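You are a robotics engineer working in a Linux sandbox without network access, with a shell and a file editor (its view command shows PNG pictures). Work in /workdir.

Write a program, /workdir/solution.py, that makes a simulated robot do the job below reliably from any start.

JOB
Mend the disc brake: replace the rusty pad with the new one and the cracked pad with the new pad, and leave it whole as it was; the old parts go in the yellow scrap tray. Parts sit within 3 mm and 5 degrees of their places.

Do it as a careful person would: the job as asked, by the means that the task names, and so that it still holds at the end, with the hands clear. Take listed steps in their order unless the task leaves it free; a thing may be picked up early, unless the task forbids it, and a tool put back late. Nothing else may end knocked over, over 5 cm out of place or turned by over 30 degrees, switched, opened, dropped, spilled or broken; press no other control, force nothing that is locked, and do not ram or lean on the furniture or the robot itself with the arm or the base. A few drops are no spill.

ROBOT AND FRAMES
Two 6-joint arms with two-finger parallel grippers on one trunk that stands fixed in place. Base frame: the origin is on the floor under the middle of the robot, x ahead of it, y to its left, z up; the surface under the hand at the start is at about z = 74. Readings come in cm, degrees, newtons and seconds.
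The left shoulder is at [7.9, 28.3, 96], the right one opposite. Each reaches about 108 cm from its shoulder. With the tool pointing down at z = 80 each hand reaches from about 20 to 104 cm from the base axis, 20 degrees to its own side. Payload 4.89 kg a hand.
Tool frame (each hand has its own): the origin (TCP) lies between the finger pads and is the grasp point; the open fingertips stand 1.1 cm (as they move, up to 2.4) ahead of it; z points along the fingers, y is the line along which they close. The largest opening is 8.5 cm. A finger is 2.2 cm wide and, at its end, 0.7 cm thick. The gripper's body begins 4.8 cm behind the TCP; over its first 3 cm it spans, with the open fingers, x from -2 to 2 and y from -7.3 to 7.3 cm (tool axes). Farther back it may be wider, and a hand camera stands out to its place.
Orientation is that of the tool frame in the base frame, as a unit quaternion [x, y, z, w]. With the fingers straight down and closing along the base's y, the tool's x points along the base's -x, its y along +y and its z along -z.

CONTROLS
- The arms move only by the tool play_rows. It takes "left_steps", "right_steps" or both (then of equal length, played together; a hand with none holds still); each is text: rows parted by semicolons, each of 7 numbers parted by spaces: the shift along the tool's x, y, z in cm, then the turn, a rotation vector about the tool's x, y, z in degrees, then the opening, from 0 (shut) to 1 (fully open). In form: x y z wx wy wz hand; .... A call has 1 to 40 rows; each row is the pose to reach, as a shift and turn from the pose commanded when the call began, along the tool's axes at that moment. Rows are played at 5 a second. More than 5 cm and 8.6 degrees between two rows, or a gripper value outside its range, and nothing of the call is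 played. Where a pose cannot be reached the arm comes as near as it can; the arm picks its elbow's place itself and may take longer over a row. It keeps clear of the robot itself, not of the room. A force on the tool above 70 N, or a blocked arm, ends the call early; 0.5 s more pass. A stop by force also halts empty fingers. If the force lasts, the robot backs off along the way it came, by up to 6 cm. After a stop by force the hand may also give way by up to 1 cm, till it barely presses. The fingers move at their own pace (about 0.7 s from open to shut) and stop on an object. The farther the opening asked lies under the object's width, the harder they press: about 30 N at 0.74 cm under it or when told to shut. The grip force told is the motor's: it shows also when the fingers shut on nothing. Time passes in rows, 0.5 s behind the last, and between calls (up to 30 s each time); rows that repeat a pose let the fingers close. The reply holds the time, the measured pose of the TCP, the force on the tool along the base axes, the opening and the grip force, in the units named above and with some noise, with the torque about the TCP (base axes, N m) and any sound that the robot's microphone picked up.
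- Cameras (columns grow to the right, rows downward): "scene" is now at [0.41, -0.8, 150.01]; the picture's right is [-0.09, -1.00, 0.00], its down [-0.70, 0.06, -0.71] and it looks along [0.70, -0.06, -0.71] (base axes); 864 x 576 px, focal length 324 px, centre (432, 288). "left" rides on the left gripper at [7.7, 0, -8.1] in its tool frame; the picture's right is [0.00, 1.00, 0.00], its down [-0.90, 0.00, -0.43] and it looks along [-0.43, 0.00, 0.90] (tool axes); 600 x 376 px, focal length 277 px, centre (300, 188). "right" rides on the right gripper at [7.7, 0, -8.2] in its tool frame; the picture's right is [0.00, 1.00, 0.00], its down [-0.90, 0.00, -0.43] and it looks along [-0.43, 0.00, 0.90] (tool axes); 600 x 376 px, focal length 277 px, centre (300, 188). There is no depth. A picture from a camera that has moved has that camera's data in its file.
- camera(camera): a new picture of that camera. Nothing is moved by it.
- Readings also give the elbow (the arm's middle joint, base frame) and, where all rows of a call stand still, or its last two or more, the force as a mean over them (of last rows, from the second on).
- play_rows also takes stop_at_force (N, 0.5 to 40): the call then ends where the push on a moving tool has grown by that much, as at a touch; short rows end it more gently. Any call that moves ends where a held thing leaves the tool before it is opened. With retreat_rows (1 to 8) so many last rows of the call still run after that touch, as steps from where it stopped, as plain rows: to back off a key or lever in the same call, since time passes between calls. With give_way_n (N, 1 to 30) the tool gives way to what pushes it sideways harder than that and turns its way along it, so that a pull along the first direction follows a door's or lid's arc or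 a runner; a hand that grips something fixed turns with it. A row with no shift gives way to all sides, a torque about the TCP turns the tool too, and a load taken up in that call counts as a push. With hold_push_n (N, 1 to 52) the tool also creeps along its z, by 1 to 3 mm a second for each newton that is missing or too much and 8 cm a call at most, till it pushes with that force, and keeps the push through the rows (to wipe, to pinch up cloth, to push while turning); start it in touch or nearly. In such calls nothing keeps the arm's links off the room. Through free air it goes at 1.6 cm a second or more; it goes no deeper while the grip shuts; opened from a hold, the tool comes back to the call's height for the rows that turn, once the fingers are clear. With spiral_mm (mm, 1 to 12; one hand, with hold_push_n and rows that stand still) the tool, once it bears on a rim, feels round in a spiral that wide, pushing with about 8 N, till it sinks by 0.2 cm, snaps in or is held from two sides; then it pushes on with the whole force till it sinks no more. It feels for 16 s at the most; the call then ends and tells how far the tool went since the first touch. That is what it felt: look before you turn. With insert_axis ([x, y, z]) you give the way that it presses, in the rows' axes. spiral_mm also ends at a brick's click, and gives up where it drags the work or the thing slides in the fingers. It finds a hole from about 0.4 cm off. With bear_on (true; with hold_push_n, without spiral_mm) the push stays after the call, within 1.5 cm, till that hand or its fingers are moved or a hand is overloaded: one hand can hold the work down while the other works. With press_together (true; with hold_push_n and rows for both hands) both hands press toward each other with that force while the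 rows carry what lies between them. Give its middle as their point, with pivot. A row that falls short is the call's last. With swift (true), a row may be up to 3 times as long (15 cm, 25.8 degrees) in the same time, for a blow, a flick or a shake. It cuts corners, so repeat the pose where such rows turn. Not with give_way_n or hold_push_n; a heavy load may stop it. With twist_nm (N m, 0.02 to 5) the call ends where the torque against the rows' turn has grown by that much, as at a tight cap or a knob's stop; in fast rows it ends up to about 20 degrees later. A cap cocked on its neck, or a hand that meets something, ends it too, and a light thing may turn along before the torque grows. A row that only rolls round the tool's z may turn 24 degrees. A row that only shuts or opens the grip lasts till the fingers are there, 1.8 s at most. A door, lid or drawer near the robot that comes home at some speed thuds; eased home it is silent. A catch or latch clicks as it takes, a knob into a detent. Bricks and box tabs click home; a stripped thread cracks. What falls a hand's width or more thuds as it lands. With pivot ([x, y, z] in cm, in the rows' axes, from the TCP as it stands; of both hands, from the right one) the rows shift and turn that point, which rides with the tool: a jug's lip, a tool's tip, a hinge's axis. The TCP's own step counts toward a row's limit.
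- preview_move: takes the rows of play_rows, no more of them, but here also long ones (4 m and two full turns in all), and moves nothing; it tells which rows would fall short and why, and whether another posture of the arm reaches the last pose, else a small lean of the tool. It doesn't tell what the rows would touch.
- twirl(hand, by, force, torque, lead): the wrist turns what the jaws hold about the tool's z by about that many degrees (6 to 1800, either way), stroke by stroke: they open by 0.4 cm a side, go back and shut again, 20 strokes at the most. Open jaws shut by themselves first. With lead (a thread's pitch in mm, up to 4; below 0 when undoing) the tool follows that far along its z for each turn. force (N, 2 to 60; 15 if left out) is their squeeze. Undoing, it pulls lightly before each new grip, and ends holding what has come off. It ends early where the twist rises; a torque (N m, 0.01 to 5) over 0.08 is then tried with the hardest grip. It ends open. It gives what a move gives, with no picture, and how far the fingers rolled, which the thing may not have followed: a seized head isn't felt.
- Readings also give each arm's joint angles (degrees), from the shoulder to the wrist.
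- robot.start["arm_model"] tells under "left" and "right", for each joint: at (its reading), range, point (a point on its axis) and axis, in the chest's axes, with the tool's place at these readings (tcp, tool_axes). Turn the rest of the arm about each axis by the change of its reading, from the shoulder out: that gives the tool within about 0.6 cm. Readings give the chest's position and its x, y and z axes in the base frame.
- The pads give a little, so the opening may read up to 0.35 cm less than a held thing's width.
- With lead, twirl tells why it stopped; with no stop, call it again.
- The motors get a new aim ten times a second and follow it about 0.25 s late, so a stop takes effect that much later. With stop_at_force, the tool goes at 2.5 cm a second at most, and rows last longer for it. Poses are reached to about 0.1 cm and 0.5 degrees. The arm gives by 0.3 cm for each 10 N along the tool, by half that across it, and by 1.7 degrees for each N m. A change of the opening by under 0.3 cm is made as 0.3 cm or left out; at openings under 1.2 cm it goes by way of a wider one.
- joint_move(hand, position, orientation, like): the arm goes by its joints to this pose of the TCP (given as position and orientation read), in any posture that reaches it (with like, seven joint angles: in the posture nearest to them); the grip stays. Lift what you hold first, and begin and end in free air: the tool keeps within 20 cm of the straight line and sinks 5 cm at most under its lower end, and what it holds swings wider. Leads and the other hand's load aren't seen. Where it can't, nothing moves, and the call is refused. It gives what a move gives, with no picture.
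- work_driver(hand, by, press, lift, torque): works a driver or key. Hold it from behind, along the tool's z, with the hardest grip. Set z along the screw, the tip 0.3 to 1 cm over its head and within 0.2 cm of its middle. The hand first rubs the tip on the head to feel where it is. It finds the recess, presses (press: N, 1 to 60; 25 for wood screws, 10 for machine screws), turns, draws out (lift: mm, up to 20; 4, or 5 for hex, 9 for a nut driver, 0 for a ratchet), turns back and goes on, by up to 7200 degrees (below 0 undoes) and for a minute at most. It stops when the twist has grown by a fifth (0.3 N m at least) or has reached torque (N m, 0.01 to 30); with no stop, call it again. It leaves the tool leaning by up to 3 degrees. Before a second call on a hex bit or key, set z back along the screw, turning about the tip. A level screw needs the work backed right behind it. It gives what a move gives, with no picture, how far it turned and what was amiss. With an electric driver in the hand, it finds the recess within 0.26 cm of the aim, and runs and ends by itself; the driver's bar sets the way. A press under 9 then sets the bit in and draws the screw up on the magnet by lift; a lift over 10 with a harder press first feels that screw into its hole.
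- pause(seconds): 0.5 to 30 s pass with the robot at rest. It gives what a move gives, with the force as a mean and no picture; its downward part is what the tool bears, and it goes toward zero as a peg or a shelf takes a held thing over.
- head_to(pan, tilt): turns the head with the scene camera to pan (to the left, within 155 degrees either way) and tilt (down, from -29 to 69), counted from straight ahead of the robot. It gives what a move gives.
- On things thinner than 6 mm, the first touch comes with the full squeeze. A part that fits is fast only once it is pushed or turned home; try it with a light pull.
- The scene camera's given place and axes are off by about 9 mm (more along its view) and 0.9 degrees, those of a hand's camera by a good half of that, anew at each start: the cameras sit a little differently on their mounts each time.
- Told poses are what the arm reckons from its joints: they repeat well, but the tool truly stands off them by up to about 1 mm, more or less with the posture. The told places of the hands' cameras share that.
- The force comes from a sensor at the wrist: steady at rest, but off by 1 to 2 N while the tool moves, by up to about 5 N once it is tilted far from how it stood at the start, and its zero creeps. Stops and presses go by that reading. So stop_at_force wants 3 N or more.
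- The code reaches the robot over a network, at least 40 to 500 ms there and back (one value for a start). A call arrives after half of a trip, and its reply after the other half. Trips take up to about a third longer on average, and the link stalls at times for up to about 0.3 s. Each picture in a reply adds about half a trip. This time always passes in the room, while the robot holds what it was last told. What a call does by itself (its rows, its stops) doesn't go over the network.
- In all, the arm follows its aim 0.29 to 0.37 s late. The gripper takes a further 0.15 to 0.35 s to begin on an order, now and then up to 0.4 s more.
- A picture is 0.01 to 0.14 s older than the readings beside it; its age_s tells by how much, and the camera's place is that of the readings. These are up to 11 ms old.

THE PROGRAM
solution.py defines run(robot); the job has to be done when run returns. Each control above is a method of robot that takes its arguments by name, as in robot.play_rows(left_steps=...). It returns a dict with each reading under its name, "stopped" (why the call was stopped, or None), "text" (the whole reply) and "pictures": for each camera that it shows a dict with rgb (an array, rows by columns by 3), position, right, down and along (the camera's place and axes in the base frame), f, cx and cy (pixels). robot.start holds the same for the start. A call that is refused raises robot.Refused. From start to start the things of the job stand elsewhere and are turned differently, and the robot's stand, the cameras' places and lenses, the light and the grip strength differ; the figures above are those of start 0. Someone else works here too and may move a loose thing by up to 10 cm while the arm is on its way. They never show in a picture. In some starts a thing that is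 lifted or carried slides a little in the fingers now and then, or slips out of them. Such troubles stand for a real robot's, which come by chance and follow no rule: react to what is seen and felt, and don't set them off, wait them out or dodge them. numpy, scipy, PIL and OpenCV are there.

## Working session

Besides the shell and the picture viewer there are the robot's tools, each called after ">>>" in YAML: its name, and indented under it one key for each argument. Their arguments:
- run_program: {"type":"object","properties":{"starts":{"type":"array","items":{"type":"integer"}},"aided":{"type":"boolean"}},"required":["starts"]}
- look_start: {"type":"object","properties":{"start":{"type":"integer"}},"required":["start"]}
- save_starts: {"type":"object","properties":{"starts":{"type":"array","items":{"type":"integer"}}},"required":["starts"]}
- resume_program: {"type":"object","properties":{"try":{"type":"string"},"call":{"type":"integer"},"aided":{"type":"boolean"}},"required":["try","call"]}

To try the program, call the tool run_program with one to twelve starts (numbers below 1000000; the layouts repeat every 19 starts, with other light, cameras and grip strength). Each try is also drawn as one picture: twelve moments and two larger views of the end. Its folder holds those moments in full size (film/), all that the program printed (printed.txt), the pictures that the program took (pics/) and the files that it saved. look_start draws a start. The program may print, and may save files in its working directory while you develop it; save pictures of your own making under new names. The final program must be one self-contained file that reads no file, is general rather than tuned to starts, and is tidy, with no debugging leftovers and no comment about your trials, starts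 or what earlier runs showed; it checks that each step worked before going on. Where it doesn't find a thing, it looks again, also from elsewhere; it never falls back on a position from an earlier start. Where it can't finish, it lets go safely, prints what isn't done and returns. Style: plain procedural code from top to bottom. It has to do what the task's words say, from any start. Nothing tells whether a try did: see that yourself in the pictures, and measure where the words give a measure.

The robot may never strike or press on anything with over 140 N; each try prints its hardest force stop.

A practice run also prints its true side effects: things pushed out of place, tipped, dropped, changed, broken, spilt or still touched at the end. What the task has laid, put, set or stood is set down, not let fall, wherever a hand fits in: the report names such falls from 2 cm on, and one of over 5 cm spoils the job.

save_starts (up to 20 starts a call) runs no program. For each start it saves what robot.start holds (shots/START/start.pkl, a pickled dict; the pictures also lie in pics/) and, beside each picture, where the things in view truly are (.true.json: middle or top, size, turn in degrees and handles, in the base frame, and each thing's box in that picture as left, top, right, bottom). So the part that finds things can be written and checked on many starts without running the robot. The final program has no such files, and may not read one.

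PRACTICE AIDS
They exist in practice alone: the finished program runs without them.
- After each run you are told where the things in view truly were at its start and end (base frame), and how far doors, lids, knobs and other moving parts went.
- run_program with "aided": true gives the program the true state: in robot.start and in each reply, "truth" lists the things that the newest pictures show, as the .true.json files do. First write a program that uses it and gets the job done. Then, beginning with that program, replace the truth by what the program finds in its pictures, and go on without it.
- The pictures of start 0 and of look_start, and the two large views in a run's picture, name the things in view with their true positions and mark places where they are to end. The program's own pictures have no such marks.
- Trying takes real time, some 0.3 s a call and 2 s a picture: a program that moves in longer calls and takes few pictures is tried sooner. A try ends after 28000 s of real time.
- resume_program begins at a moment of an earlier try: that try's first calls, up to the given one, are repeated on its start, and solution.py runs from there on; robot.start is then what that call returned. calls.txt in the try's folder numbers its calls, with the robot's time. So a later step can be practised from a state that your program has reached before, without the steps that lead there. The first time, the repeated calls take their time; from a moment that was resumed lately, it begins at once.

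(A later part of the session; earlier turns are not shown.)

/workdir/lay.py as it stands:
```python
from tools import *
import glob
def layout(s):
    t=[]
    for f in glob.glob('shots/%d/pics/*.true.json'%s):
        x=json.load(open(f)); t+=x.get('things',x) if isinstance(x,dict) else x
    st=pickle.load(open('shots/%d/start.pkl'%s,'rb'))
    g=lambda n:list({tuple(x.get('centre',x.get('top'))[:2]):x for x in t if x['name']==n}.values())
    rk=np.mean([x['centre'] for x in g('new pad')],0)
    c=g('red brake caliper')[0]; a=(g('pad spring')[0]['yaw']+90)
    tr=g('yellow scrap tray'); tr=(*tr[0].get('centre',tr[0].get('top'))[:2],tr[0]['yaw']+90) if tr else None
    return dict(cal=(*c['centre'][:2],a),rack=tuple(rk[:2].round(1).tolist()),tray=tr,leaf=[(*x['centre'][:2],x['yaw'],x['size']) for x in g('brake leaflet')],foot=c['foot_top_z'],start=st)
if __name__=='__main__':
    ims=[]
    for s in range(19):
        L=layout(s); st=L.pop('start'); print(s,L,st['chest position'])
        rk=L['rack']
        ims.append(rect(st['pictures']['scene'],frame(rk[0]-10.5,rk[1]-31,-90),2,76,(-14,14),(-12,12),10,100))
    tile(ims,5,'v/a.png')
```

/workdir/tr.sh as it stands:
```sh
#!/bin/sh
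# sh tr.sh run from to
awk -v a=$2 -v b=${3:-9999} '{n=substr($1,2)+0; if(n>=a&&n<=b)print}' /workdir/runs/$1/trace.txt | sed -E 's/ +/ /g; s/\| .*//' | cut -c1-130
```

>>> run_program:
  starts: [57,58,61,62,64,65,68,69,72,74]
  aided: true

```text
start 57: the program ran to its end; ended at 2190 s after 688 calls; force stops 0; side effects: bp pin a on the floor; bp old r was dropped, not set down; picture: runs/027_start57/film.png
truly, at the start (base frame, cm): red brake caliper middle [79.2, 14.1, 78.6], turned 84.0 degrees; new pad middle [81.5, 30.4, 78.9], turned 90.0 degrees; new pad middle [81.5, 24.6, 78.9], turned -90.0 degrees; pad spring middle [79.2, 14.1, 83.4], turned -96.0 degrees; pad pin middle [77.2, 13.5, 82.4], turned -96.0 degrees; pad pin middle [81.1, 13.1, 82.4], turned -96.0 degrees; rusty pad middle [79.4, 15.4, 81.1], turned 84.0 degrees; cracked pad middle [79.1, 12.7, 81.1], turned -96.0 degrees; yellow scrap tray top [73.6, -23.2, 74.4], turned -83.0 degrees; yellow scrap tray middle [73.6, -23.2, 75.5], turned -83.0 degrees; dowel pin middle [69.0, -42.0, 75.9], turned -90.0 degrees; relief plunger middle [74.0, -42.0, 75.6], turned -90.0 degrees; dowel pin middle [69.0, -46.0, 75.9], turned -90.0 degrees; relief spring middle [74.0, -46.0, 75.8], turned -90.0 degrees; idler spindle middle [69.0, -50.5, 76.2], turned -90.0 degrees; drive gear middle [74.0, -50.5, 78.2], turned -90.0 degrees
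truly, at the end (base frame, cm): red brake caliper middle [79.4, 14.1, 78.6], turned 99.0 degrees; new pad middle [79.6, 15.6, 81.1], turned 84.0 degrees; new pad middle [79.4, 12.7, 81.1], turned -96.0 degrees; pad spring middle [79.5, 14.2, 83.4], turned -96.0 degrees; pad pin middle [61.6, 2.0, 0.5], turned -47.0 degrees; pad pin middle [81.4, 13.2, 82.4], turned 171.0 degrees; rusty pad middle [69.8, -24.1, 75.1], turned 130.0 degrees; cracked pad middle [77.7, -20.1, 75.1], turned -45.0 degrees; yellow scrap tray top [73.6, -23.2, 74.4], turned -83.0 degrees; dowel pin middle [69.0, -46.0, 75.9], turned -90.0 degrees; idler spindle middle [69.0, -50.5, 76.2], turned -90.0 degrees; dowel pin middle [69.0, -42.0, 75.9], turned -90.0 degrees; drive gear middle [74.0, -50.5, 78.2], turned -90.0 degrees; relief spring middle [74.0, -46.0, 75.8], turned -90.0 degrees; relief plunger middle [74.0, -42.0, 75.6], turned -90.0 degrees
#70 SIMDROP pin [76.07  2.28 88.28]
take out the first pin: the pin slipped out of the fingers
#231 SIMDROP old pad [ 78.02 -28.03  87.79]
put the second old pad in the tray: the old pad slipped out of the fingers
#267 SIMDROP new pad [81.62 24.28 86.99]
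fit the second new pad: the new pad slipped out of the fingers
#436 SIMDROP pin [73.66  0.98 93.19]
put back the first pin: the pin slipped out of the fingers
while fetching the pin: the pin can't be gripped where it lies
while fetching the pin: the pin can't be gripped where it lies
while fetching the pin: the pin can't be gripped where it lies
while fetching the pin: the pin can't be gripped where it lies
while fetching the pin: the pin can't be gripped where it lies
while fetching the pin: the pin can't be gripped where it lies
while fetching the pin: the pin can't be gripped where it lies
while fetching the pin: the pin can't be gripped where it lies
not done: put back the first pin
#688 end t=2190 real 1941

start 58: the program ran to its end; ended at 2019 s after 652 calls; force stops 0; side effects: none; picture: runs/027_start58/film.png
truly, at the start (base frame, cm): red brake caliper middle [83.8, 12.2, 78.6], turned 111.0 degrees; new pad middle [81.5, 30.4, 78.9], turned 90.0 degrees; new pad middle [81.5, 24.6, 78.9], turned -90.0 degrees; pad spring middle [83.8, 12.2, 83.4], turned -69.0 degrees; pad pin middle [82.2, 10.8, 82.4], turned -69.0 degrees; pad pin middle [86.0, 12.2, 82.4], turned -69.0 degrees; rusty pad middle [83.3, 13.5, 81.1], turned 111.0 degrees; cracked pad middle [84.3, 10.9, 81.1], turned -69.0 degrees; yellow scrap tray top [85.4, -6.9, 74.4], turned -92.0 degrees; yellow scrap tray middle [85.4, -6.9, 75.5], turned -92.0 degrees
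truly, at the end (base frame, cm): red brake caliper middle [84.1, 12.2, 78.6], turned 112.0 degrees; new pad middle [83.6, 13.5, 81.1], turned 111.0 degrees; new pad middle [84.6, 10.9, 81.1], turned -69.0 degrees; pad spring middle [84.1, 12.2, 83.4], turned -70.0 degrees; pad pin middle [82.5, 10.8, 82.4], turned -160.0 degrees; pad pin middle [86.2, 12.2, 82.4], turned 20.0 degrees; rusty pad middle [80.8, -7.1, 75.1], turned 30.0 degrees; cracked pad middle [88.7, -7.1, 75.4], turned -3.0 degrees; yellow scrap tray top [85.4, -6.9, 74.4], turned -92.0 degrees; idler spindle middle [69.0, -50.5, 76.2], turned -90.0 degrees; dowel pin middle [69.0, -42.0, 75.9], turned -90.0 degrees; drive gear middle [74.0, -50.5, 78.2], turned -90.0 degrees; relief spring middle [74.0, -46.0, 75.8], turned -90.0 degrees
#130 SIMDROP spring [84.01 12.06 86.22]
take out the spring: the spring slipped out of the fingers
#165 SIMDROP old pad [83.22 13.76 84.23]
put the first old pad in the tray: the old pad slipped out of the fingers
#229 SIMDROP new pad [83.53 13.1  84.2 ]
fit the first new pad: the new pad slipped out of the fingers
#318 SIMDROP old pad [84.55 10.35 84.26]
put the second old pad in the tray: the old pad slipped out of the fingers
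#379 SIMDROP new pad [84.27 11.05 84.28]
fit the second new pad: the new pad slipped out of the fingers
#516 SIMDROP pin [90.03  2.06 86.59]
put back the second pin: the pin slipped out of the fingers
the brake is mended
#652 end t=2018 real 2048

start 61: the program ran to its end; ended at 2851 s after 899 calls; force stops 0; side effects: none; picture: runs/027_start61/film.png
truly, at the start (base frame, cm): red brake caliper middle [82.6, 3.1, 78.6], turned 96.0 degrees; new pad middle [81.5, 25.4, 78.9], turned 90.0 degrees; new pad middle [81.5, 19.6, 78.9], turned -90.0 degrees; pad spring middle [82.6, 3.1, 83.4], turned -84.0 degrees; pad pin middle [80.6, 2.1, 82.4], turned -84.0 degrees; pad pin middle [84.6, 2.5, 82.4], turned -84.0 degrees; rusty pad middle [82.4, 4.5, 81.1], turned 96.0 degrees; cracked pad middle [82.7, 1.7, 81.1], turned -84.0 degrees; yellow scrap tray top [70.6, -19.9, 74.4], turned -90.0 degrees; dowel pin middle [69.0, -47.0, 75.9], turned -90.0 degrees; yellow scrap tray middle [70.6, -19.9, 75.5], turned -90.0 degrees; relief plunger middle [74.0, -47.0, 75.6], turned -90.0 degrees; dowel pin middle [69.0, -51.0, 75.9], turned -90.0 degrees; relief spring middle [74.0, -51.0, 75.8], turned -90.0 degrees; idler spindle middle [69.0, -55.5, 76.2], turned -90.0 degrees; drive gear middle [74.0, -55.5, 78.2], turned -90.0 degrees
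truly, at the end (base frame, cm): red brake caliper middle [82.8, 3.0, 78.6], turned 74.0 degrees; new pad middle [82.7, 4.4, 81.1], turned 95.0 degrees; new pad middle [82.9, 1.7, 81.1], turned -85.0 degrees; pad spring middle [82.7, 3.0, 83.4], turned -86.0 degrees; pad pin middle [69.0, -7.7, 75.9], turned 0.0 degrees; pad pin middle [73.0, -7.8, 75.9], turned -1.0 degrees; rusty pad middle [73.1, -19.8, 75.1], turned -118.0 degrees; cracked pad middle [66.8, -20.3, 76.0], turned 1.0 degrees; yellow scrap tray top [70.6, -19.9, 74.4], turned -90.0 degrees; dowel pin middle [69.0, -47.0, 75.9], turned -90.0 degrees; idler spindle middle [69.0, -55.5, 76.2], turned -90.0 degrees; drive gear middle [74.0, -55.5, 78.2], turned -90.0 degrees; relief plunger middle [74.0, -47.0, 75.6], turned -90.0 degrees
#123   inhand pad pin [-0.07  0.54 -0.09] 2.0 89
#156 SIMDROP old pad [ 70.84 -17.26  87.12]
put the first old pad in the tray: the old pad slipped out of the fingers
#220 SIMDROP new pad [81.51 25.75 87.06]
fit the first new pad: the new pad slipped out of the fingers
#277 SIMDROP old pad [ 75.92 -10.55  87.13]
put the second old pad in the tray: the old pad slipped out of the fingers
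#458 SIMDROP spring [82.82  3.03 86.87]
put back the spring: the spring slipped out of the fingers
#488   inhand pad pin [-0.07  0.59  0.34] 40.0 96
put back the second pin: the pin doesn't go home
while fetching the pin: the pin can't be gripped
put back the second pin: the pin slipped out of the fingers
while fetching the pin: the pin can't be gripped where it lies
put back the second pin: the pin slipped out of the fingers
#774   inhand pad pin [ 0.23  0.08 -0.41] -176.0 90
put back the second pin: the pin doesn't find its hole
#840   inhand pad pin [-0.19 -0.13 -0.34] 1.0 91
put back the second pin: the pin can't be gripped
not done: put back the second pin; put back the first pin
#899 end t=2851 real 2679

start 62: the program ran to its end; ended at 1523 s after 569 calls; force stops 0; side effects: none; picture: runs/027_start62/film.png
truly, at the start (base frame, cm): red brake caliper middle [83.4, -0.9, 78.6], turned 112.0 degrees; new pad middle [81.5, 20.4, 78.9], turned 90.0 degrees; new pad middle [81.5, 14.6, 78.9], turned -90.0 degrees; pad spring middle [83.4, -0.9, 83.4], turned -68.0 degrees; pad pin middle [81.8, -2.4, 82.4], turned -68.0 degrees; pad pin middle [85.5, -0.9, 82.4], turned -68.0 degrees; rusty pad middle [82.9, 0.4, 81.1], turned 112.0 degrees; cracked pad middle [83.9, -2.2, 81.1], turned -68.0 degrees; yellow scrap tray top [73.0, -28.1, 74.4], turned -89.0 degrees; yellow scrap tray middle [73.0, -28.1, 75.5], turned -89.0 degrees; dowel pin middle [69.0, -52.0, 75.9], turned -90.0 degrees
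truly, at the end (base frame, cm): red brake caliper middle [83.6, -0.9, 78.6], turned 115.0 degrees; new pad middle [83.1, 0.4, 81.1], turned 112.0 degrees; new pad middle [84.1, -2.2, 81.1], turned -68.0 degrees; pad spring middle [83.8, -0.8, 83.4], turned -67.0 degrees; pad pin middle [82.0, -2.4, 82.4], turned 22.0 degrees; pad pin middle [85.7, -0.9, 82.4], turned 25.0 degrees; rusty pad middle [75.7, -27.9, 75.1], turned 10.0 degrees; cracked pad middle [69.0, -28.7, 75.9], turned -1.0 degrees; yellow scrap tray top [73.0, -28.1, 74.4], turned -89.0 degrees; dowel pin middle [69.0, -52.0, 75.9], turned -90.0 degrees; dowel pin middle [69.0, -56.0, 75.9], turned -90.0 degrees; idler spindle middle [69.0, -60.5, 76.2], turned -90.0 degrees; relief plunger middle [74.0, -52.0, 75.6], turned -90.0 degrees; relief spring middle [74.0, -56.0, 75.8], turned -90.0 degrees; drive gear middle [74.0, -60.5, 78.2], turned -90.0 degrees; yellow scrap tray middle [73.0, -28.1, 75.5], turned -89.0 degrees
#77   inhand pad pin [ 0.1  -0.01 -0.35] -138.0 85
#78 SIMDROP pin [ 68.98 -16.9   77.55]
take out the first pin: the pin slipped out of the fingers
#181 SIMDROP old pad [ 72.78 -18.56  87.6 ]
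put the first old pad in the tray: the old pad slipped out of the fingers
#275 SIMDROP old pad [84.31 -2.73 81.29]
put the second old pad in the tray: the old pad slipped out of the fingers
#296   inhand cracked pad [ 0.03 -0.36  0.07] 91.0 55
fit the second new pad: the new pad slipped out of the fingers
#342   inhand new pad [ 0.03 -0.05 -0.47] -67.0 2
#375 SIMDROP spring [83.6  -0.99 84.85]
put back the spring: the spring slipped out of the fingers
#454 SIMDROP pin [ 85.98 -12.42  86.57]
put back the first pin: the pin slipped out of the fingers
the brake is mended
#569 end t=1523 real 1690

start 64: the program ran to its end; ended at 1660 s after 592 calls; force stops 0; side effects: none; picture: runs/027_start64/film.png
truly, at the start (base frame, cm): red brake caliper middle [85.5, 15.6, 78.6], turned 83.0 degrees; new pad middle [81.5, 35.4, 78.9], turned 90.0 degrees; new pad middle [81.5, 29.6, 78.9], turned -90.0 degrees; pad spring middle [85.5, 15.6, 83.4], turned -97.0 degrees; pad pin middle [83.5, 15.0, 82.4], turned -97.0 degrees; pad pin middle [87.4, 14.6, 82.4], turned -97.0 degrees; rusty pad middle [85.7, 17.0, 81.1], turned 83.0 degrees; cracked pad middle [85.4, 14.2, 81.1], turned -97.0 degrees; yellow scrap tray top [84.6, -10.0, 74.4], turned -71.0 degrees; dowel pin middle [69.0, -37.0, 75.9], turned -90.0 degrees; dowel pin middle [69.0, -41.0, 75.9], turned -90.0 degrees; relief plunger middle [74.0, -37.0, 75.6], turned -90.0 degrees
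truly, at the end (base frame, cm): red brake caliper middle [85.8, 15.6, 78.6], turned 82.0 degrees; new pad middle [85.9, 17.0, 81.1], turned 84.0 degrees; new pad middle [85.6, 14.2, 81.1], turned -97.0 degrees; pad spring middle [85.7, 15.6, 83.4], turned -97.0 degrees; pad pin middle [83.7, 15.1, 82.4], turned 171.0 degrees; pad pin middle [87.7, 14.7, 82.4], turned 172.0 degrees; rusty pad middle [81.3, -11.7, 75.1], turned 111.0 degrees; cracked pad middle [88.5, -9.2, 75.1], turned 111.0 degrees; yellow scrap tray top [84.6, -10.0, 74.4], turned -71.0 degrees; idler spindle middle [69.0, -45.5, 76.2], turned -90.0 degrees; dowel pin middle [69.0, -41.0, 75.9], turned -90.0 degrees; dowel pin middle [69.0, -37.0, 75.9], turned -90.0 degrees; drive gear middle [74.0, -45.5, 78.2], turned -90.0 degrees; relief spring middle [74.0, -41.0, 75.8], turned -90.0 degrees; relief plunger middle [74.0, -37.0, 75.6], turned -90.0 degrees
#133 SIMDROP spring [72.09 28.79 87.03]
take out the spring: the spring slipped out of the fingers
#209 SIMDROP new pad [85.84 17.52 87.29]
fit the first new pad: the new pad slipped out of the fingers
#326 SIMDROP new pad [85.35 13.75 87.22]
fit the second new pad: the new pad slipped out of the fingers
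#426 SIMDROP spring [79.5  21.54 88.84]
put back the spring: the spring slipped out of the fingers
the brake is mended
#592 end t=1660 real 1716

start 65: the program ran to its end; ended at 1334 s after 470 calls; force stops 0; side effects: none; picture: runs/027_start65/film.png
truly, at the start (base frame, cm): red brake caliper middle [83.5, -9.6, 78.6], turned 53.0 degrees; new pad middle [81.5, 15.4, 78.9], turned 90.0 degrees; new pad middle [81.5, 9.6, 78.9], turned -90.0 degrees; pad spring middle [83.5, -9.6, 83.4], turned -127.0 degrees; pad pin middle [81.4, -9.0, 82.4], turned -127.0 degrees; pad pin middle [84.6, -11.5, 82.4], turned -127.0 degrees; rusty pad middle [84.3, -8.5, 81.1], turned 53.0 degrees; cracked pad middle [82.7, -10.7, 81.1], turned -127.0 degrees; yellow scrap tray top [85.2, -35.4, 74.4], turned -99.0 degrees; dowel pin middle [69.0, -57.0, 75.9], turned -90.0 degrees; relief plunger middle [74.0, -57.0, 75.6], turned -90.0 degrees; yellow scrap tray middle [85.2, -35.4, 75.5], turned -99.0 degrees; dowel pin middle [69.0, -61.0, 75.9], turned -90.0 degrees; relief spring middle [74.0, -61.0, 75.8], turned -90.0 degrees
truly, at the end (base frame, cm): red brake caliper middle [83.8, -9.6, 78.6], turned 54.0 degrees; new pad middle [84.6, -8.5, 81.1], turned 53.0 degrees; new pad middle [83.0, -10.7, 81.1], turned -127.0 degrees; pad spring middle [83.8, -9.7, 83.4], turned 53.0 degrees; pad pin middle [81.7, -9.1, 82.4], turned -35.0 degrees; pad pin middle [84.9, -11.4, 82.4], turned -32.0 degrees; rusty pad middle [81.3, -35.1, 75.1], turned 92.0 degrees; cracked pad middle [89.2, -35.8, 75.1], turned -92.0 degrees; yellow scrap tray top [85.2, -35.4, 74.4], turned -99.0 degrees; dowel pin middle [69.0, -57.0, 75.9], turned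 -90.0 degrees; dowel pin middle [69.0, -61.0, 75.9], turned -90.0 degrees; relief plunger middle [74.0, -57.0, 75.6], turned -90.0 degrees; idler spindle middle [69.0, -65.5, 76.2], turned -90.0 degrees; relief spring middle [74.0, -61.0, 75.8], turned -90.0 degrees; drive gear middle [74.0, -65.5, 78.2], turned -90.0 degrees
#135 SIMDROP spring [68.56 12.78 75.18]
take out the spring: the spring doesn't stand on the table as it should
#191 SIMDROP new pad [84.44 -8.53 87.18]
fit the first new pad: the new pad slipped out of the fingers
the brake is mended
#470 end t=1334 real 1471

start 68: the program ran to its end; ended at 1537 s after 562 calls; force stops 0; side effects: none; picture: runs/027_start68/film.png
truly, at the start (base frame, cm): red brake caliper middle [85.0, 5.3, 78.6], turned 105.0 degrees; new pad middle [81.5, 25.4, 78.9], turned 90.0 degrees; new pad middle [81.5, 19.6, 78.9], turned -90.0 degrees; pad spring middle [85.0, 5.3, 83.4], turned -75.0 degrees; pad pin middle [83.3, 4.0, 82.4], turned -75.0 degrees; pad pin middle [87.2, 5.1, 82.4], turned -75.0 degrees; rusty pad middle [84.7, 6.7, 81.1], turned 105.0 degrees; cracked pad middle [85.4, 4.0, 81.1], turned -75.0 degrees; yellow scrap tray top [82.2, -22.4, 74.4], turned -80.0 degrees; yellow scrap tray middle [82.2, -22.4, 75.5], turned -80.0 degrees; dowel pin middle [69.0, -47.0, 75.9], turned -90.0 degrees; relief plunger middle [74.0, -47.0, 75.6], turned -90.0 degrees; dowel pin middle [69.0, -51.0, 75.9], turned -90.0 degrees; relief spring middle [74.0, -51.0, 75.8], turned -90.0 degrees; idler spindle middle [69.0, -55.5, 76.2], turned -90.0 degrees; drive gear middle [74.0, -55.5, 78.2], turned -90.0 degrees
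truly, at the end (base frame, cm): red brake caliper middle [85.2, 5.3, 78.6], turned 106.0 degrees; new pad middle [84.9, 6.6, 81.1], turned 105.0 degrees; new pad middle [85.5, 4.0, 81.1], turned -75.0 degrees; pad spring middle [85.3, 5.4, 83.4], turned -75.0 degrees; pad pin middle [83.5, 4.1, 82.4], turned 14.0 degrees; pad pin middle [87.3, 5.1, 82.4], turned -166.0 degrees; rusty pad middle [78.7, -24.1, 75.1], turned 68.0 degrees; cracked pad middle [85.8, -21.9, 75.4], turned 10.0 degrees; yellow scrap tray top [82.2, -22.4, 74.4], turned -80.0 degrees; dowel pin middle [69.0, -47.0, 75.9], turned -90.0 degrees; dowel pin middle [69.0, -51.0, 75.9], turned -90.0 degrees; idler spindle middle [69.0, -55.5, 76.2], turned -90.0 degrees; drive gear middle [74.0, -55.5, 78.2], turned -90.0 degrees
#75 SIMDROP pin [ 68.94 -11.88  84.95]
take out the first pin: the pin slipped out of the fingers
#163 SIMDROP spring [68.57 22.52 75.22]
take out the spring: the spring doesn't stand on the table as it should
#189   inhand rusty pad [ 0.06  0.09 -0.38] -80.0 57
#250 SIMDROP old pad [85.6   3.49 84.27]
put the second old pad in the tray: the old pad slipped out of the fingers
#304 SIMDROP new pad [81.59 19.03 77.62]
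fit the second new pad: the new pad slipped out of the fingers
#386 SIMDROP spring [68.56 23.14 87.02]
put back the spring: the spring slipped out of the fingers
the brake is mended
#562 end t=1537 real 1648

start 69: the program ran to its end; ended at 2139 s after 714 calls; force stops 0; side effects: bp spring on the floor; picture: runs/027_start69/film.png
truly, at the start (base frame, cm): red brake caliper middle [83.6, -1.9, 78.6], turned 86.0 degrees; new pad middle [81.5, 15.4, 78.9], turned 90.0 degrees; new pad middle [81.5, 9.6, 78.9], turned -90.0 degrees; pad spring middle [83.6, -1.9, 83.4], turned -94.0 degrees; pad pin middle [81.6, -2.6, 82.4], turned -94.0 degrees; pad pin middle [85.6, -2.9, 82.4], turned -94.0 degrees; rusty pad middle [83.7, -0.6, 81.1], turned 86.0 degrees; cracked pad middle [83.5, -3.3, 81.1], turned -94.0 degrees; yellow scrap tray top [84.4, -32.9, 74.4], turned -114.0 degrees; yellow scrap tray middle [84.4, -32.9, 75.5], turned -114.0 degrees; dowel pin middle [69.0, -57.0, 75.9], turned -90.0 degrees; relief plunger middle [74.0, -57.0, 75.6], turned -90.0 degrees; dowel pin middle [69.0, -61.0, 75.9], turned -90.0 degrees; relief spring middle [74.0, -61.0, 75.8], turned -90.0 degrees; drive gear middle [74.0, -65.5, 78.2], turned -90.0 degrees; pump cover middle [86.0, -58.5, 75.3], turned -90.0 degrees
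truly, at the end (base frame, cm): red brake caliper middle [82.7, -3.8, 78.6], turned -58.0 degrees; new pad middle [82.8, -2.5, 81.1], turned 85.0 degrees; new pad middle [82.6, -5.2, 81.1], turned -95.0 degrees; pad pin middle [69.0, -19.3, 75.9], turned -179.0 degrees; pad pin middle [73.1, -19.2, 75.9], turned 180.0 degrees; rusty pad middle [87.5, -36.3, 75.1], turned -125.0 degrees; cracked pad middle [81.2, -31.0, 75.1], turned -113.0 degrees; yellow scrap tray top [84.4, -32.9, 74.4], turned -114.0 degrees; dowel pin middle [69.0, -57.0, 75.9], turned -90.0 degrees; dowel pin middle [69.0, -61.0, 75.9], turned -90.0 degrees; relief plunger middle [74.0, -57.0, 75.6], turned -90.0 degrees; idler spindle middle [69.0, -65.5, 76.2], turned -90.0 degrees; relief spring middle [74.0, -61.0, 75.8], turned -90.0 degrees; drive gear middle [74.0, -65.5, 78.2], turned -90.0 degrees
#75 SIMDROP pin [ 69.07 -21.79  77.34]
take out the first pin: the pin slipped out of the fingers
#162 SIMDROP spring [68.55 12.74 77.05]
take out the spring: the spring slipped out of the fingers
#182 SIMDROP old pad [83.93 -0.12 84.31]
put the first old pad in the tray: the old pad slipped out of the fingers
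put the first old pad in the tray: the old pad can't be gripped
put the first old pad in the tray: the old pad can't be gripped
#267 MOVED red brake caliper [83.1 -1.9 78.6] [82.3, -4.2, 78.6]
#353 SIMDROP new pad [81.45 16.05 87.07]
fit the first new pad: the new pad slipped out of the fingers
#374   inhand new pad [-0.01 -0.19 -0.3 ] 85.0 1
#472 SIMDROP spring [74.35  5.88 88.18]
put back the spring: the spring slipped out of the fingers
while fetching the spring: the spring can't be gripped where it lies
while fetching the spring: the spring can't be gripped where it lies
while fetching the spring: the spring can't be gripped where it lies
while fetching the spring: the spring can't be gripped where it lies
while fetching the spring: the spring can't be gripped where it lies
while fetching the spring: the spring can't be gripped where it lies
while fetching the spring: the spring can't be gripped where it lies
while fetching the spring: the spring can't be gripped where it lies
not done: put back the spring; put back the second pin; put back the first pin
#714 end t=2139 real 2143

start 72: the program ran to its end; ended at 1841 s after 624 calls; force stops 0; side effects: none; picture: runs/027_start72/film.png
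truly, at the start (base frame, cm): red brake caliper middle [87.5, 10.9, 78.6], turned 94.0 degrees; new pad middle [86.5, 30.4, 78.9], turned 90.0 degrees; new pad middle [86.5, 24.6, 78.9], turned -90.0 degrees; pad spring middle [87.5, 10.9, 83.4], turned -86.0 degrees; pad pin middle [85.6, 10.0, 82.4], turned -86.0 degrees; rusty pad middle [87.4, 12.3, 81.1], turned 94.0 degrees; cracked pad middle [87.6, 9.5, 81.1], turned -86.0 degrees; yellow scrap tray top [84.2, -21.2, 74.4], turned -84.0 degrees; yellow scrap tray middle [84.2, -21.2, 75.5], turned -84.0 degrees; dowel pin middle [74.0, -42.0, 75.9], turned -90.0 degrees; relief plunger middle [79.0, -42.0, 75.6], turned -90.0 degrees; dowel pin middle [74.0, -46.0, 75.9], turned -90.0 degrees; relief spring middle [79.0, -46.0, 75.8], turned -90.0 degrees; idler spindle middle [74.0, -50.5, 76.2], turned -90.0 degrees; drive gear middle [79.0, -50.5, 78.2], turned -90.0 degrees
truly, at the end (base frame, cm): red brake caliper middle [87.8, 10.8, 78.6], turned 92.0 degrees; new pad middle [87.6, 12.3, 81.1], turned 94.0 degrees; new pad middle [87.8, 9.4, 81.1], turned -86.0 degrees; pad spring middle [87.7, 10.9, 83.4], turned 94.0 degrees; pad pin middle [85.8, 10.0, 82.4], turned 4.0 degrees; pad pin middle [89.8, 10.2, 82.4], turned -177.0 degrees; rusty pad middle [80.4, -21.6, 75.1], turned -78.0 degrees; cracked pad middle [88.5, -20.6, 75.1], turned 101.0 degrees; yellow scrap tray top [84.2, -21.2, 74.4], turned -84.0 degrees; idler spindle middle [74.0, -50.5, 76.2], turned -90.0 degrees; drive gear middle [79.0, -50.5, 78.2], turned -90.0 degrees
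#72 SIMDROP pin [77.23 -5.31 88.35]
take out the first pin: the pin slipped out of the fingers
while fetching the pin: the pin can't be gripped where it lies
#177 SIMDROP spring [73.4  27.59 87.03]
take out the spring: the spring slipped out of the fingers
#359 SIMDROP spring [79.19 20.72 88.16]
put back the spring: the spring slipped out of the fingers
while fetching the spring: the spring slipped out of the fingers
#484 SIMDROP pin [86.58 -0.65 86.51]
put back the first pin: the pin slipped out of the fingers
the brake is mended
#624 end t=1840 real 1895

start 74: the program ran to its end; ended at 1594 s after 562 calls; force stops 0; side effects: none; picture: runs/027_start74/film.png
truly, at the start (base frame, cm): red brake caliper middle [86.2, 4.3, 78.6], turned 92.0 degrees; new pad middle [81.5, 25.4, 78.9], turned 90.0 degrees; new pad middle [81.5, 19.6, 78.9], turned -90.0 degrees; pad spring middle [86.2, 4.3, 83.4], turned -88.0 degrees; pad pin middle [84.2, 3.4, 82.4], turned -88.0 degrees; pad pin middle [88.2, 3.6, 82.4], turned -88.0 degrees; rusty pad middle [86.1, 5.7, 81.1], turned 92.0 degrees; cracked pad middle [86.2, 2.9, 81.1], turned -88.0 degrees; yellow scrap tray top [85.9, -29.1, 74.4], turned -51.0 degrees; dowel pin middle [69.0, -47.0, 75.9], turned -90.0 degrees; relief plunger middle [74.0, -47.0, 75.6], turned -90.0 degrees; dowel pin middle [69.0, -51.0, 75.9], turned -90.0 degrees; yellow scrap tray middle [85.9, -29.1, 75.5], turned -51.0 degrees; relief spring middle [74.0, -51.0, 75.8], turned -90.0 degrees; idler spindle middle [69.0, -55.5, 76.2], turned -90.0 degrees; drive gear middle [74.0, -55.5, 78.2], turned -90.0 degrees
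truly, at the end (base frame, cm): red brake caliper middle [86.3, 4.4, 78.6], turned 91.0 degrees; new pad middle [86.2, 5.8, 81.1], turned 92.0 degrees; new pad middle [86.4, 3.0, 81.1], turned -88.0 degrees; pad spring middle [86.4, 4.5, 83.4], turned -86.0 degrees; pad pin middle [84.4, 3.6, 82.4], turned -179.0 degrees; pad pin middle [88.4, 3.8, 82.4], turned -179.0 degrees; rusty pad middle [89.0, -26.9, 75.1], turned -56.0 degrees; cracked pad middle [83.0, -32.1, 75.1], turned -56.0 degrees; yellow scrap tray top [85.9, -29.1, 74.4], turned -51.0 degrees; dowel pin middle [69.0, -51.0, 75.9], turned -90.0 degrees; idler spindle middle [69.0, -55.5, 76.2], turned -90.0 degrees; drive gear middle [74.0, -55.5, 78.2], turned -90.0 degrees
#138 SIMDROP spring [68.36 22.51 74.94]
take out the spring: the spring doesn't stand on the table as it should
#160 SIMDROP old pad [86.01  6.2  84.29]
put the first old pad in the tray: the old pad slipped out of the fingers
#304 SIMDROP new pad [86.12  5.5  84.59]
fit the first new pad: the new pad slipped out of the fingers
#447 SIMDROP spring [86.1   4.25 89.79]
put back the spring: the spring slipped out of the fingers
the brake is mended
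#562 end t=1594 real 1669
```

```bash
cd /workdir; cp -r src src_027; cat o1.txt; sh tr.sh 027_start61 100 135 | grep -v follow; echo ...; sh tr.sh 027_start61 476 560 | grep -v "refine"
```

```text
0 s132:1 s132:1 s90:1 s90:1 n90:1 n90:1 n-90:1 n-90:1 o90:1 o90:1
1 s132:1 s132:1 s90:1 s90:1 n90:1 n90:1 n-90:1 n-90:1 o90:1 o90:1
2 s132:1 s132:1 s90:1 s90:1 n90:1 n90:1 n-90:1 n-90:1 o90:1 o90:1
4 s132:1 s132:1 s90:1 s90:1 n90:1 n90:1 n-90:1 n-90:1 o90:1 o90:1
5 s132:1 s132:1 s90:1 s90:1 n90:1 n90:1 n-90:1 n-90:1 o90:1 o90:1
7 s132:1 s132:1 s90:1 s90:1 n90:1 n90:1 n-90:1 n-90:1 o90:1 o90:1
8 s132:1 s132:1 s90:1 s90:1 n90:1 n90:1 n-90:2 n-90:1 o90:1 o90:1
11 s132:1 s132:1 s90:1 s90:1 n90:1 n90:1 n-90:1 n-90:1 o90:1 o90:1
12 s132:1 s132:1 s90:1 s90:1 n90:1 n90:1 n-90:1 n-90:1 o90:1 o90:1
15 s132:1 s132:1 s90:1 s90:1 n90:1 n90:1 n-90:1 n-90:1 o90:1 o90:1
17 s132:1 s132:1 s90:1 s90:1 n90:1 n90:1 n-90:1 n-90:1 o90:1 o90:1
#115 == lay_pin 1 t=329
#123 inhand pad pin [-0.07 0.54 -0.09] 2.0 89
#123 refine [71.02 -8.52 -0.28] 0.80
#123 refine [71.02 -8.52 -0.26] 0.81
#123 sight right block True 
#125 move r [-10.28 -7.01 2.47] o1.15 F[ 1.2 -0.4 0.5] T [ 0.08 0.28 -0.09] STOP
#125 lower 0.57
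#127 == carry_out take out the spring spring 0 ready t=369
#132 refine [82.77 2.97 5.5 ] 0.87
#132 refine [82.77 2.97 5.48] 0.87
#132 sight left caliper True 
#134 move l [ 0.01 -0. 11.83] o2.80 F[ 0.2 -1. 0.5] T [0.2 0.04 0. ] 
#135 close_on True left w1.4 slant0 o1.40 off [ 0.01 0.01 -0.03]
#135 grasp l [-0. 0. 7.75] o1.40 F[ 0.6 -0.8 0.3] grip 40
...
#477 close_on True right w1.2 slant37 o1.15 off [0.02 0.03 0.61]
#477 grasp r [-10.45 -7.19 2.52] o1.15 F[ 1.4 -2.1 0.5] grip 40
#478 == push_pin 1 t=1575
#478 == steady 1 1 t=1575
#482 sight left caliper True 
#484 move l [ 3.07 0.6 11.71] o0.00 F[ 0.3 -0.9 1.7] T [ 0.22 -0.06 0.04] STOP
#488 inhand pad pin [-0.07 0.59 0.34] 40.0 96
#488 sight right caliper True 
#491 follow r [ 2.04 -10.59 8.5 ] o1.15 F[-0.5 1.2 1.4]
#492 follow r [ 2.05 -10.6 8.52] o1.15 F[-1. -7.8 0.9]
#495 follow r [ 2. -10.59 8.3 ] o1.15 F[-1.1 1.1 1.2]
#496 follow r [ 2.06 -10.58 8.25] o1.15 F[-0.3 -7.5 0.6]
#499 follow r [ 2. -10.66 8.76] o1.15 F[-0.2 0.9 0.6]
#500 follow r [ 1.96 -10.25 8.8 ] o1.15 F[-0.3 0.7 1.4]
#501 follow r [ 2.03 -9.86 8.83] o1.15 F[-0.2 0.7 1.3]
#502 follow r [ 2. -9.46 8.87] o1.15 F[-0.2 0.9 0.8]
#503 follow r [ 2.04 -9.06 8.86] o1.15 F[-0.3 1.4 1.4]
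#504 follow r [ 2.04 -8.65 8.89] o1.15 F[0.3 0.8 0.2]
#505 follow r [ 2. -8.2 8.92] o1.15 F[0.3 0.9 0.8]
#506 follow r [ 2.05 -7.83 8.95] o1.15 F[-0.1 1. 0.6]
#507 follow r [ 2.03 -7.44 8.91] o1.15 F[-0.3 1.1 0.3]
#508 follow r [ 2.03 -7.08 8.94] o1.15 F[-0.6 0.8 1.5]
#509 follow r [ 1.98 -6.62 8.95] o1.15 F[0.2 1. 1.5]
#510 follow r [ 1.96 -6.26 8.98] o1.15 F[0. 0.9 1.1]
#511 follow r [ 2.03 -5.86 8.99] o1.15 F[0.3 0.3 1.9]
#512 follow r [ 1.98 -5.47 9.04] o1.15 F[-0.7 -0.1 2.4]
#513 follow r [ 2.03 -5.06 9.07] o1.15 F[0.2 0.5 0.9]
#516 follow r [ 2.05 -10.6 8.07] o1.15 F[-0.1 0.8 0.8]
#517 follow r [ 2.04 -10.21 7.99] o1.15 F[-0.4 1.7 0.9]
#518 follow r [ 2.01 -9.82 7.99] o1.15 F[0.1 1. 0.3]
#519 follow r [ 1.99 -9.46 8.04] o1.15 F[-0. 1.2 0.6]
#520 follow r [ 1.99 -9. 7.97] o1.15 F[0.4 0.6 0.9]
#521 follow r [ 2.07 -8.67 8.02] o1.15 F[-0.1 1. 1.2]
#522 follow r [ 2.02 -8.21 8.02] o1.15 F[-0.2 0.8 0.8]
#523 follow r [ 2. -7.79 8. ] o1.15 F[0.4 0.6 1.5]
#524 follow r [ 2. -7.44 7.97] o1.15 F[0.5 0.6 2.1]
#525 follow r [ 2.04 -7.07 8.03] o1.15 F[0. 0.3 1.9]
#526 follow r [ 2.03 -6.62 8.06] o1.15 F[0.6 0.2 2.9]
#527 follow r [ 2. -6.26 8.06] o1.15 F[ 0.2 -0.2 2.1]
#528 follow r [ 2. -5.86 8.12] o1.19 F[ 0.5 -1. 3.4]
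#529 follow r [ 2.03 -5.43 8.17] o1.19 F[-0.1 -2.2 3.8]
#530 follow r [ 2.06 -5.18 8.19] o1.15 F[ 1.6 -2.8 3.9]
#531 follow r [ 2.08 -4.86 8.27] o1.15 F[ 0.4 -6.4 4.6]
#532 follow r [ 2.11 -4.86 8.28] o1.15 F[ -2.2 -12.9 4.8]
#533 follow r [ 2.1 -4.84 8.28] o1.15 F[ -0.5 -21.8 4.4]
#533 == press_pin 1 t=1714
#537 move r [ 1.57 -7.3 10.02] o0.00 F[-0.3 0.7 1.5] T [-0.18 -0.04 -0.09] 
#538 move r [ 1.51 -7.03 9.98] o0.00 F[0. 0.7 1.2] T [-0.11 -0.03 -0.08] 
#539 move r [ 1.57 -6.66 10.01] o0.00 F[0.2 0.9 1.2] T [-0.13 0.03 -0.06] 
#540 move r [ 1.54 -6.31 10.02] o0.00 F[0.1 0.3 1.4] T [-0.07 0.02 -0.03] 
#541 move r [ 1.6 -6. 10.05] o0.00 F[-0.4 0.6 1. ] T [-0.11 -0.09 -0.11] 
#542 TROUBLE in press_pin the pin doesn't go home
#542 == recover pin 1 t=1737
#542 == fetch_pin 1 t=1737
#542 == pull_pin 1 1.7763568394002505e-15 t=1737
#542 == steady 1 -1 t=1737
#547 sight left caliper True 
#549 move l [ 3.08 0.59 11.73] o0.00 F[ 0.1 -0.8 1.5] T [ 0.2 -0.04 0.03] STOP
#554 sight right caliper True 
#556 move r [ 1.46 -5.67 9.81] o2.59 F[-0. 0.6 0.8] T [-0.08 -0.01 -0.06] 
#559 close_on False right w1.2 slant36 o2.59 off [ 0.28 -3.02 -0. ]
```

View /workdir/runs/027_start61/film.png

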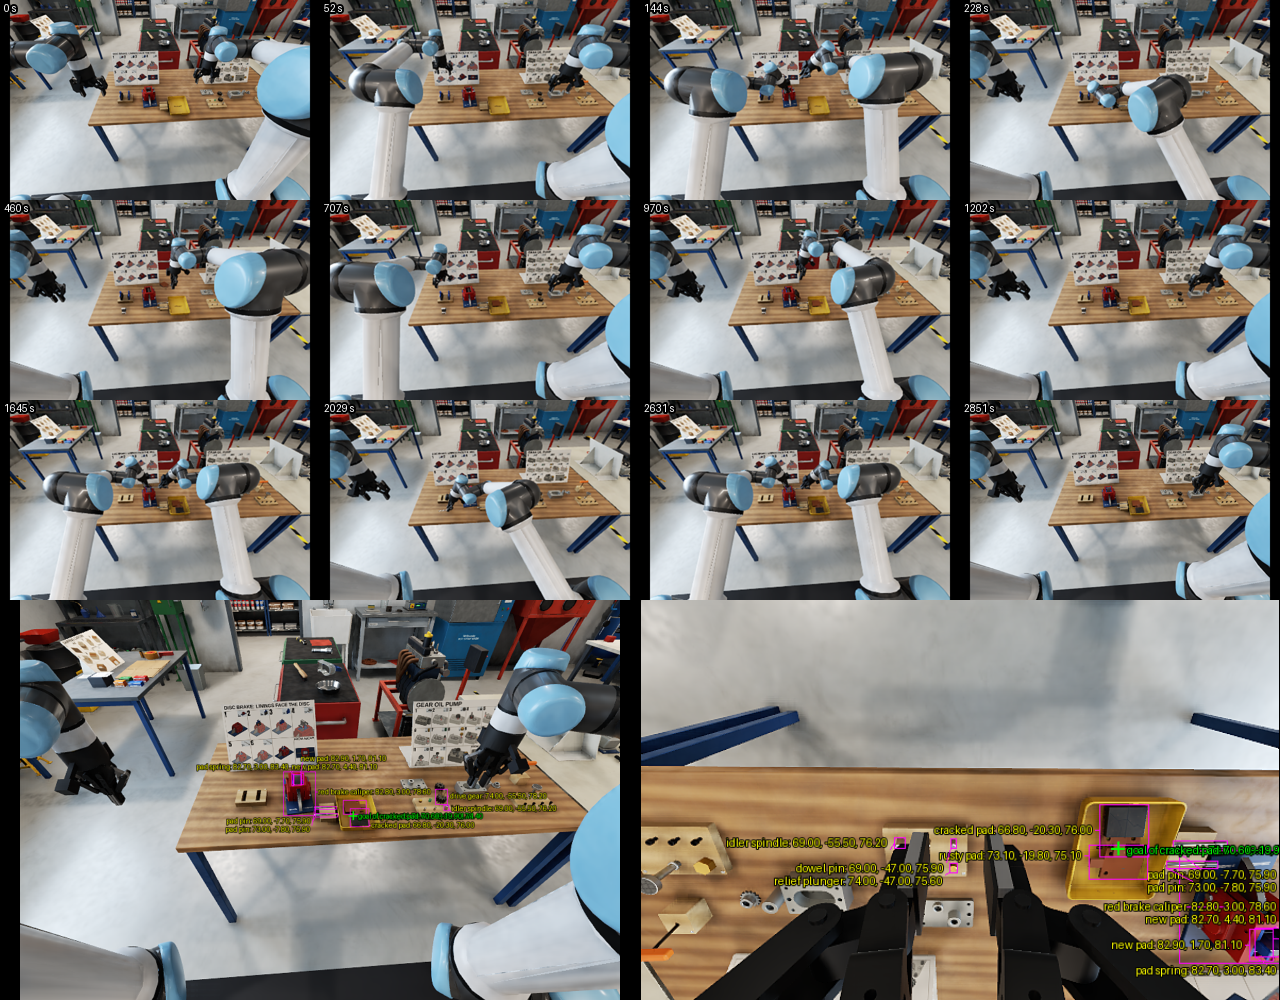

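```bash
cd /workdir; sh tr.sh 027_start61 84 115 | grep -v refine | cut -c1-70 | awk 'NR<14 || NR%3==0'; echo ...; sh tr.sh 027_start61 560 900 | grep -v "refine\|follow\|move \|sight" | cut -c1-120; python - <<'X'
import lay
for s in (0,4,15,12): print(lay.layout(s)['leaf'], lay.layout(s)['rack'])
X
```

```text
#87 sight left caliper True 
#89 move l [ 3.05 0.6 11.72] o0.00 F[0.1 0.6 2.2] T [ 0.04 -0.01 -0.02
#94 sight right caliper True 
#96 move r [ 1.5 -5.67 9.84] o2.55 F[-0.3 1.3 0.2] T [-0.1 -0.09 -0.11
#97 close_on True right w1.2 slant36 o1.19 off [ 0.01 -0.01 0.03]
#97 grasp r [ 2.03 -3.41 8.44] o1.19 F[-0.4 1.3 0.3] grip 40
#98 follow r [ 2.02 -3.41 8.44] o1.19 F[0.7 4. 0.3]
#99 follow r [ 2.03 -3.41 8.44] o1.19 F[-0.5 6.2 0.3]
#100 follow r [ 2.03 -3.41 8.44] o1.19 F[ 1.2 10.7 0.3]
#101 follow r [ 2.01 -3.41 8.45] o1.19 F[ 1.8 12.8 0.3]
#102 follow r [ 1.99 -3.43 8.47] o1.19 F[ 1.2 16.9 0.3]
#103 follow r [ 2.01 -3.44 8.48] o1.19 F[ 0.1 19.5 0.3]
#104 follow r [ 1.99 -3.63 8.44] o1.19 F[-0.1 18.6 0.3]
#106 follow r [ 1.98 -4.66 8.51] o1.15 F[-0.1 18.9 0.4]
#109 follow r [ 1.99 -6.14 8.52] o1.15 F[-0.7 19.2 -0.2]
#112 follow r [ 2.05 -8.43 8.53] o1.15 F[-1. 1.5 0.3]
#115 follow r [ 2.07 -12.05 8.49] o1.15 F[-0.2 1.2 -0.1]
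...
#567 close_on False right w1.2 slant36 o2.59 off [ 0.31 -3.02 0.02]
#575 close_on False right w1.2 slant36 o2.59 off [ 0.22 -2.98 0.06]
#575 TROUBLE in grasp the pin can't be gripped
#575 == fetch_pin 1 t=1833
#580 == find_part pin t=1853
#588 hunt pin n3 r7 1.21 [90.74 -7.57 74.49] sl3 err 0.09 true pad pin tilt 87
#588 == pick_pin t=1879
#588 == pick_up pin t=1879
#588 plan_berth right w0.5 slant17 at [68.6 19.93 74.62] sl3
#595 close_on True right w0.5 slant17 o0.59 off [ 0.03 0.04 -0. ]
#595 == put_away right t=1913
#598 plan_berth right w0.6 slant17 at [68.6 19.93 74.62] sl3
#605 lower 0.01
#607 == fetch_pin 1 t=1966
#609 == find_part pin t=1974
#617 hunt pin n3 r7 1.09 [69.14 22.58 74.49] sl3 err 0.15 true pad pin tilt 87
#617 == pick_pin t=1999
#624 close_on True right w1.2 slant27 o1.19 off [0.04 0.01 0.02]
#626 == lay_pin 1 t=2037
#631 inhand pad pin [-0.08 -0.04 -0.08] -179.0 90
#633 lower 0.12
#635 == take_pin 1 t=2065
#644 close_on True right w1.2 slant37 o1.15 off [-0.11 0.05 0.51]
#644 grasp r [-10.47 -7.02 2.41] o1.15 F[-0.1 -0.7 0.7] grip 40
#645 TROUBLE in take_pin the pin slipped out of the fingers
#645 == recover pin 1 t=2086
#645 == fetch_pin 1 t=2086
#647 == find_part pin t=2095
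#655 hunt pin n3 r7 1.00 [72.39 -7.23 77.42] sl147 err 0.22 true pad pin tilt 118
#655 == pick_pin t=2120
#655 == pick_up pin t=2120
#655 plan_berth left w0.5 slant13 at [68.6 19.93 74.62] sl3
#664 close_on False left w0.5 slant18 o1.89 off [0.6 1.97 6.65]
#664 TROUBLE in pick_up the pin can't be gripped where it lies
#664 == fetch_pin 1 t=2162
#666 == find_part pin t=2170
#673 hunt pin n3 r7 0.95 [73.03 -7.69 76.04] sl175 err 0.17 true pad pin tilt 90
#673 == pick_pin t=2192
#679 close_on True right w1.2 slant33 o1.15 off [ 0.02 0. -0.04]
#681 == lay_pin 1 t=2222
#683 inhand pad pin [ 0.01 -0.03 -0.09] 0.0 93
#685 lower 0.45
#687 == take_pin 1 t=2236
#696 close_on True right w1.2 slant37 o1.08 off [-0.15 0.06 0.6 ]
#696 grasp r [-10.54 -7.03 2.51] o1.08 F[-3. -0.6 0.3] grip 39
#697 TROUBLE in take_pin the pin slipped out of the fingers
#697 == recover pin 1 t=2257
#697 == fetch_pin 1 t=2257
#699 == find_part pin t=2265
#707 hunt pin n3 r7 1.05 [71.62 -6.58 76.52] sl48 err 0.15 true pad pin tilt 94
#707 == pick_pin t=2291
#707 == pick_up pin t=2291
#707 plan_berth left w1.2 slant7 at [68.6 19.93 74.62] sl3
#714 close_on True left w1.2 slant13 o1.15 off [ 0.06 0.03 -0.02]
#714 == put_away left t=2324
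#717 plan_berth left w1.1 slant7 at [68.6 19.93 74.62] sl3
#723 lower 0.14
#725 == fetch_pin 1 t=2370
#727 == find_part pin t=2378
#735 hunt pin n3 r7 1.06 [68.8 22.55 74.49] sl3 err 0.11 true pad pin tilt 87
#735 == pick_pin t=2402
#742 close_on True right w1.2 slant27 o1.15 off [-0.04 -0.01 -0.06]
#744 == lay_pin 1 t=2440
#749 inhand pad pin [-0. -0.13 0. ] 0.0 90
#751 lower 0.13
#753 == take_pin 1 t=2468
#762 close_on True right w1.2 slant37 o1.15 off [-0.08 0.04 0.49]
#762 grasp r [-10.45 -7.02 2.38] o1.15 F[-1.5 -0.4 -0.1] grip 40
#763 == push_pin 1 t=2490
#763 == steady 1 1 t=2490
#774 inhand pad pin [ 0.23 0.08 -0.41] -176.0 90
#832 TROUBLE in push_pin the pin doesn't find its hole
#832 == recover pin 1 t=2657
#832 == fetch_pin 1 t=2657
#832 == lay_pin 1 t=2657
#840 inhand pad pin [-0.19 -0.13 -0.34] 1.0 91
#842 lower 0.76
#844 == take_pin 1 t=2697
#855 close_on False right w1.2 slant37 o2.59 off [ 0.03 -0.07 2.71]
#863 close_on False right w1.2 slant37 o2.59 off [-0.04 0.03 3.03]
#871 close_on False right w1.2 slant37 o2.59 off [0.03 0.01 2.94]
#871 TROUBLE in grasp the pin can't be gripped
#871 == recover pin 1 t=2761
#871 == fetch_pin 1 t=2761
#873 == find_part pin t=2769
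#881 hunt pin n3 r7 0.95 [73.09 -7.71 76.06] sl94 err 0.16 true pad pin tilt 90
#881 == pick_pin t=2794
#887 close_on True right w1.2 slant40 o1.15 off [-0.13 0.05 0.06]
#889 == lay_pin 1 t=2825
#893 inhand pad pin [ 0.03 -0.02 -0.23] -2.0 92
#895 lower 0.51
#897 == withdraw t=2842
#899 end t=2851 real 2679
[] (81.5, 27.5)
[] (81.5, 22.5)
[] (86.5, 27.5)
[] (81.5, 12.5)
```

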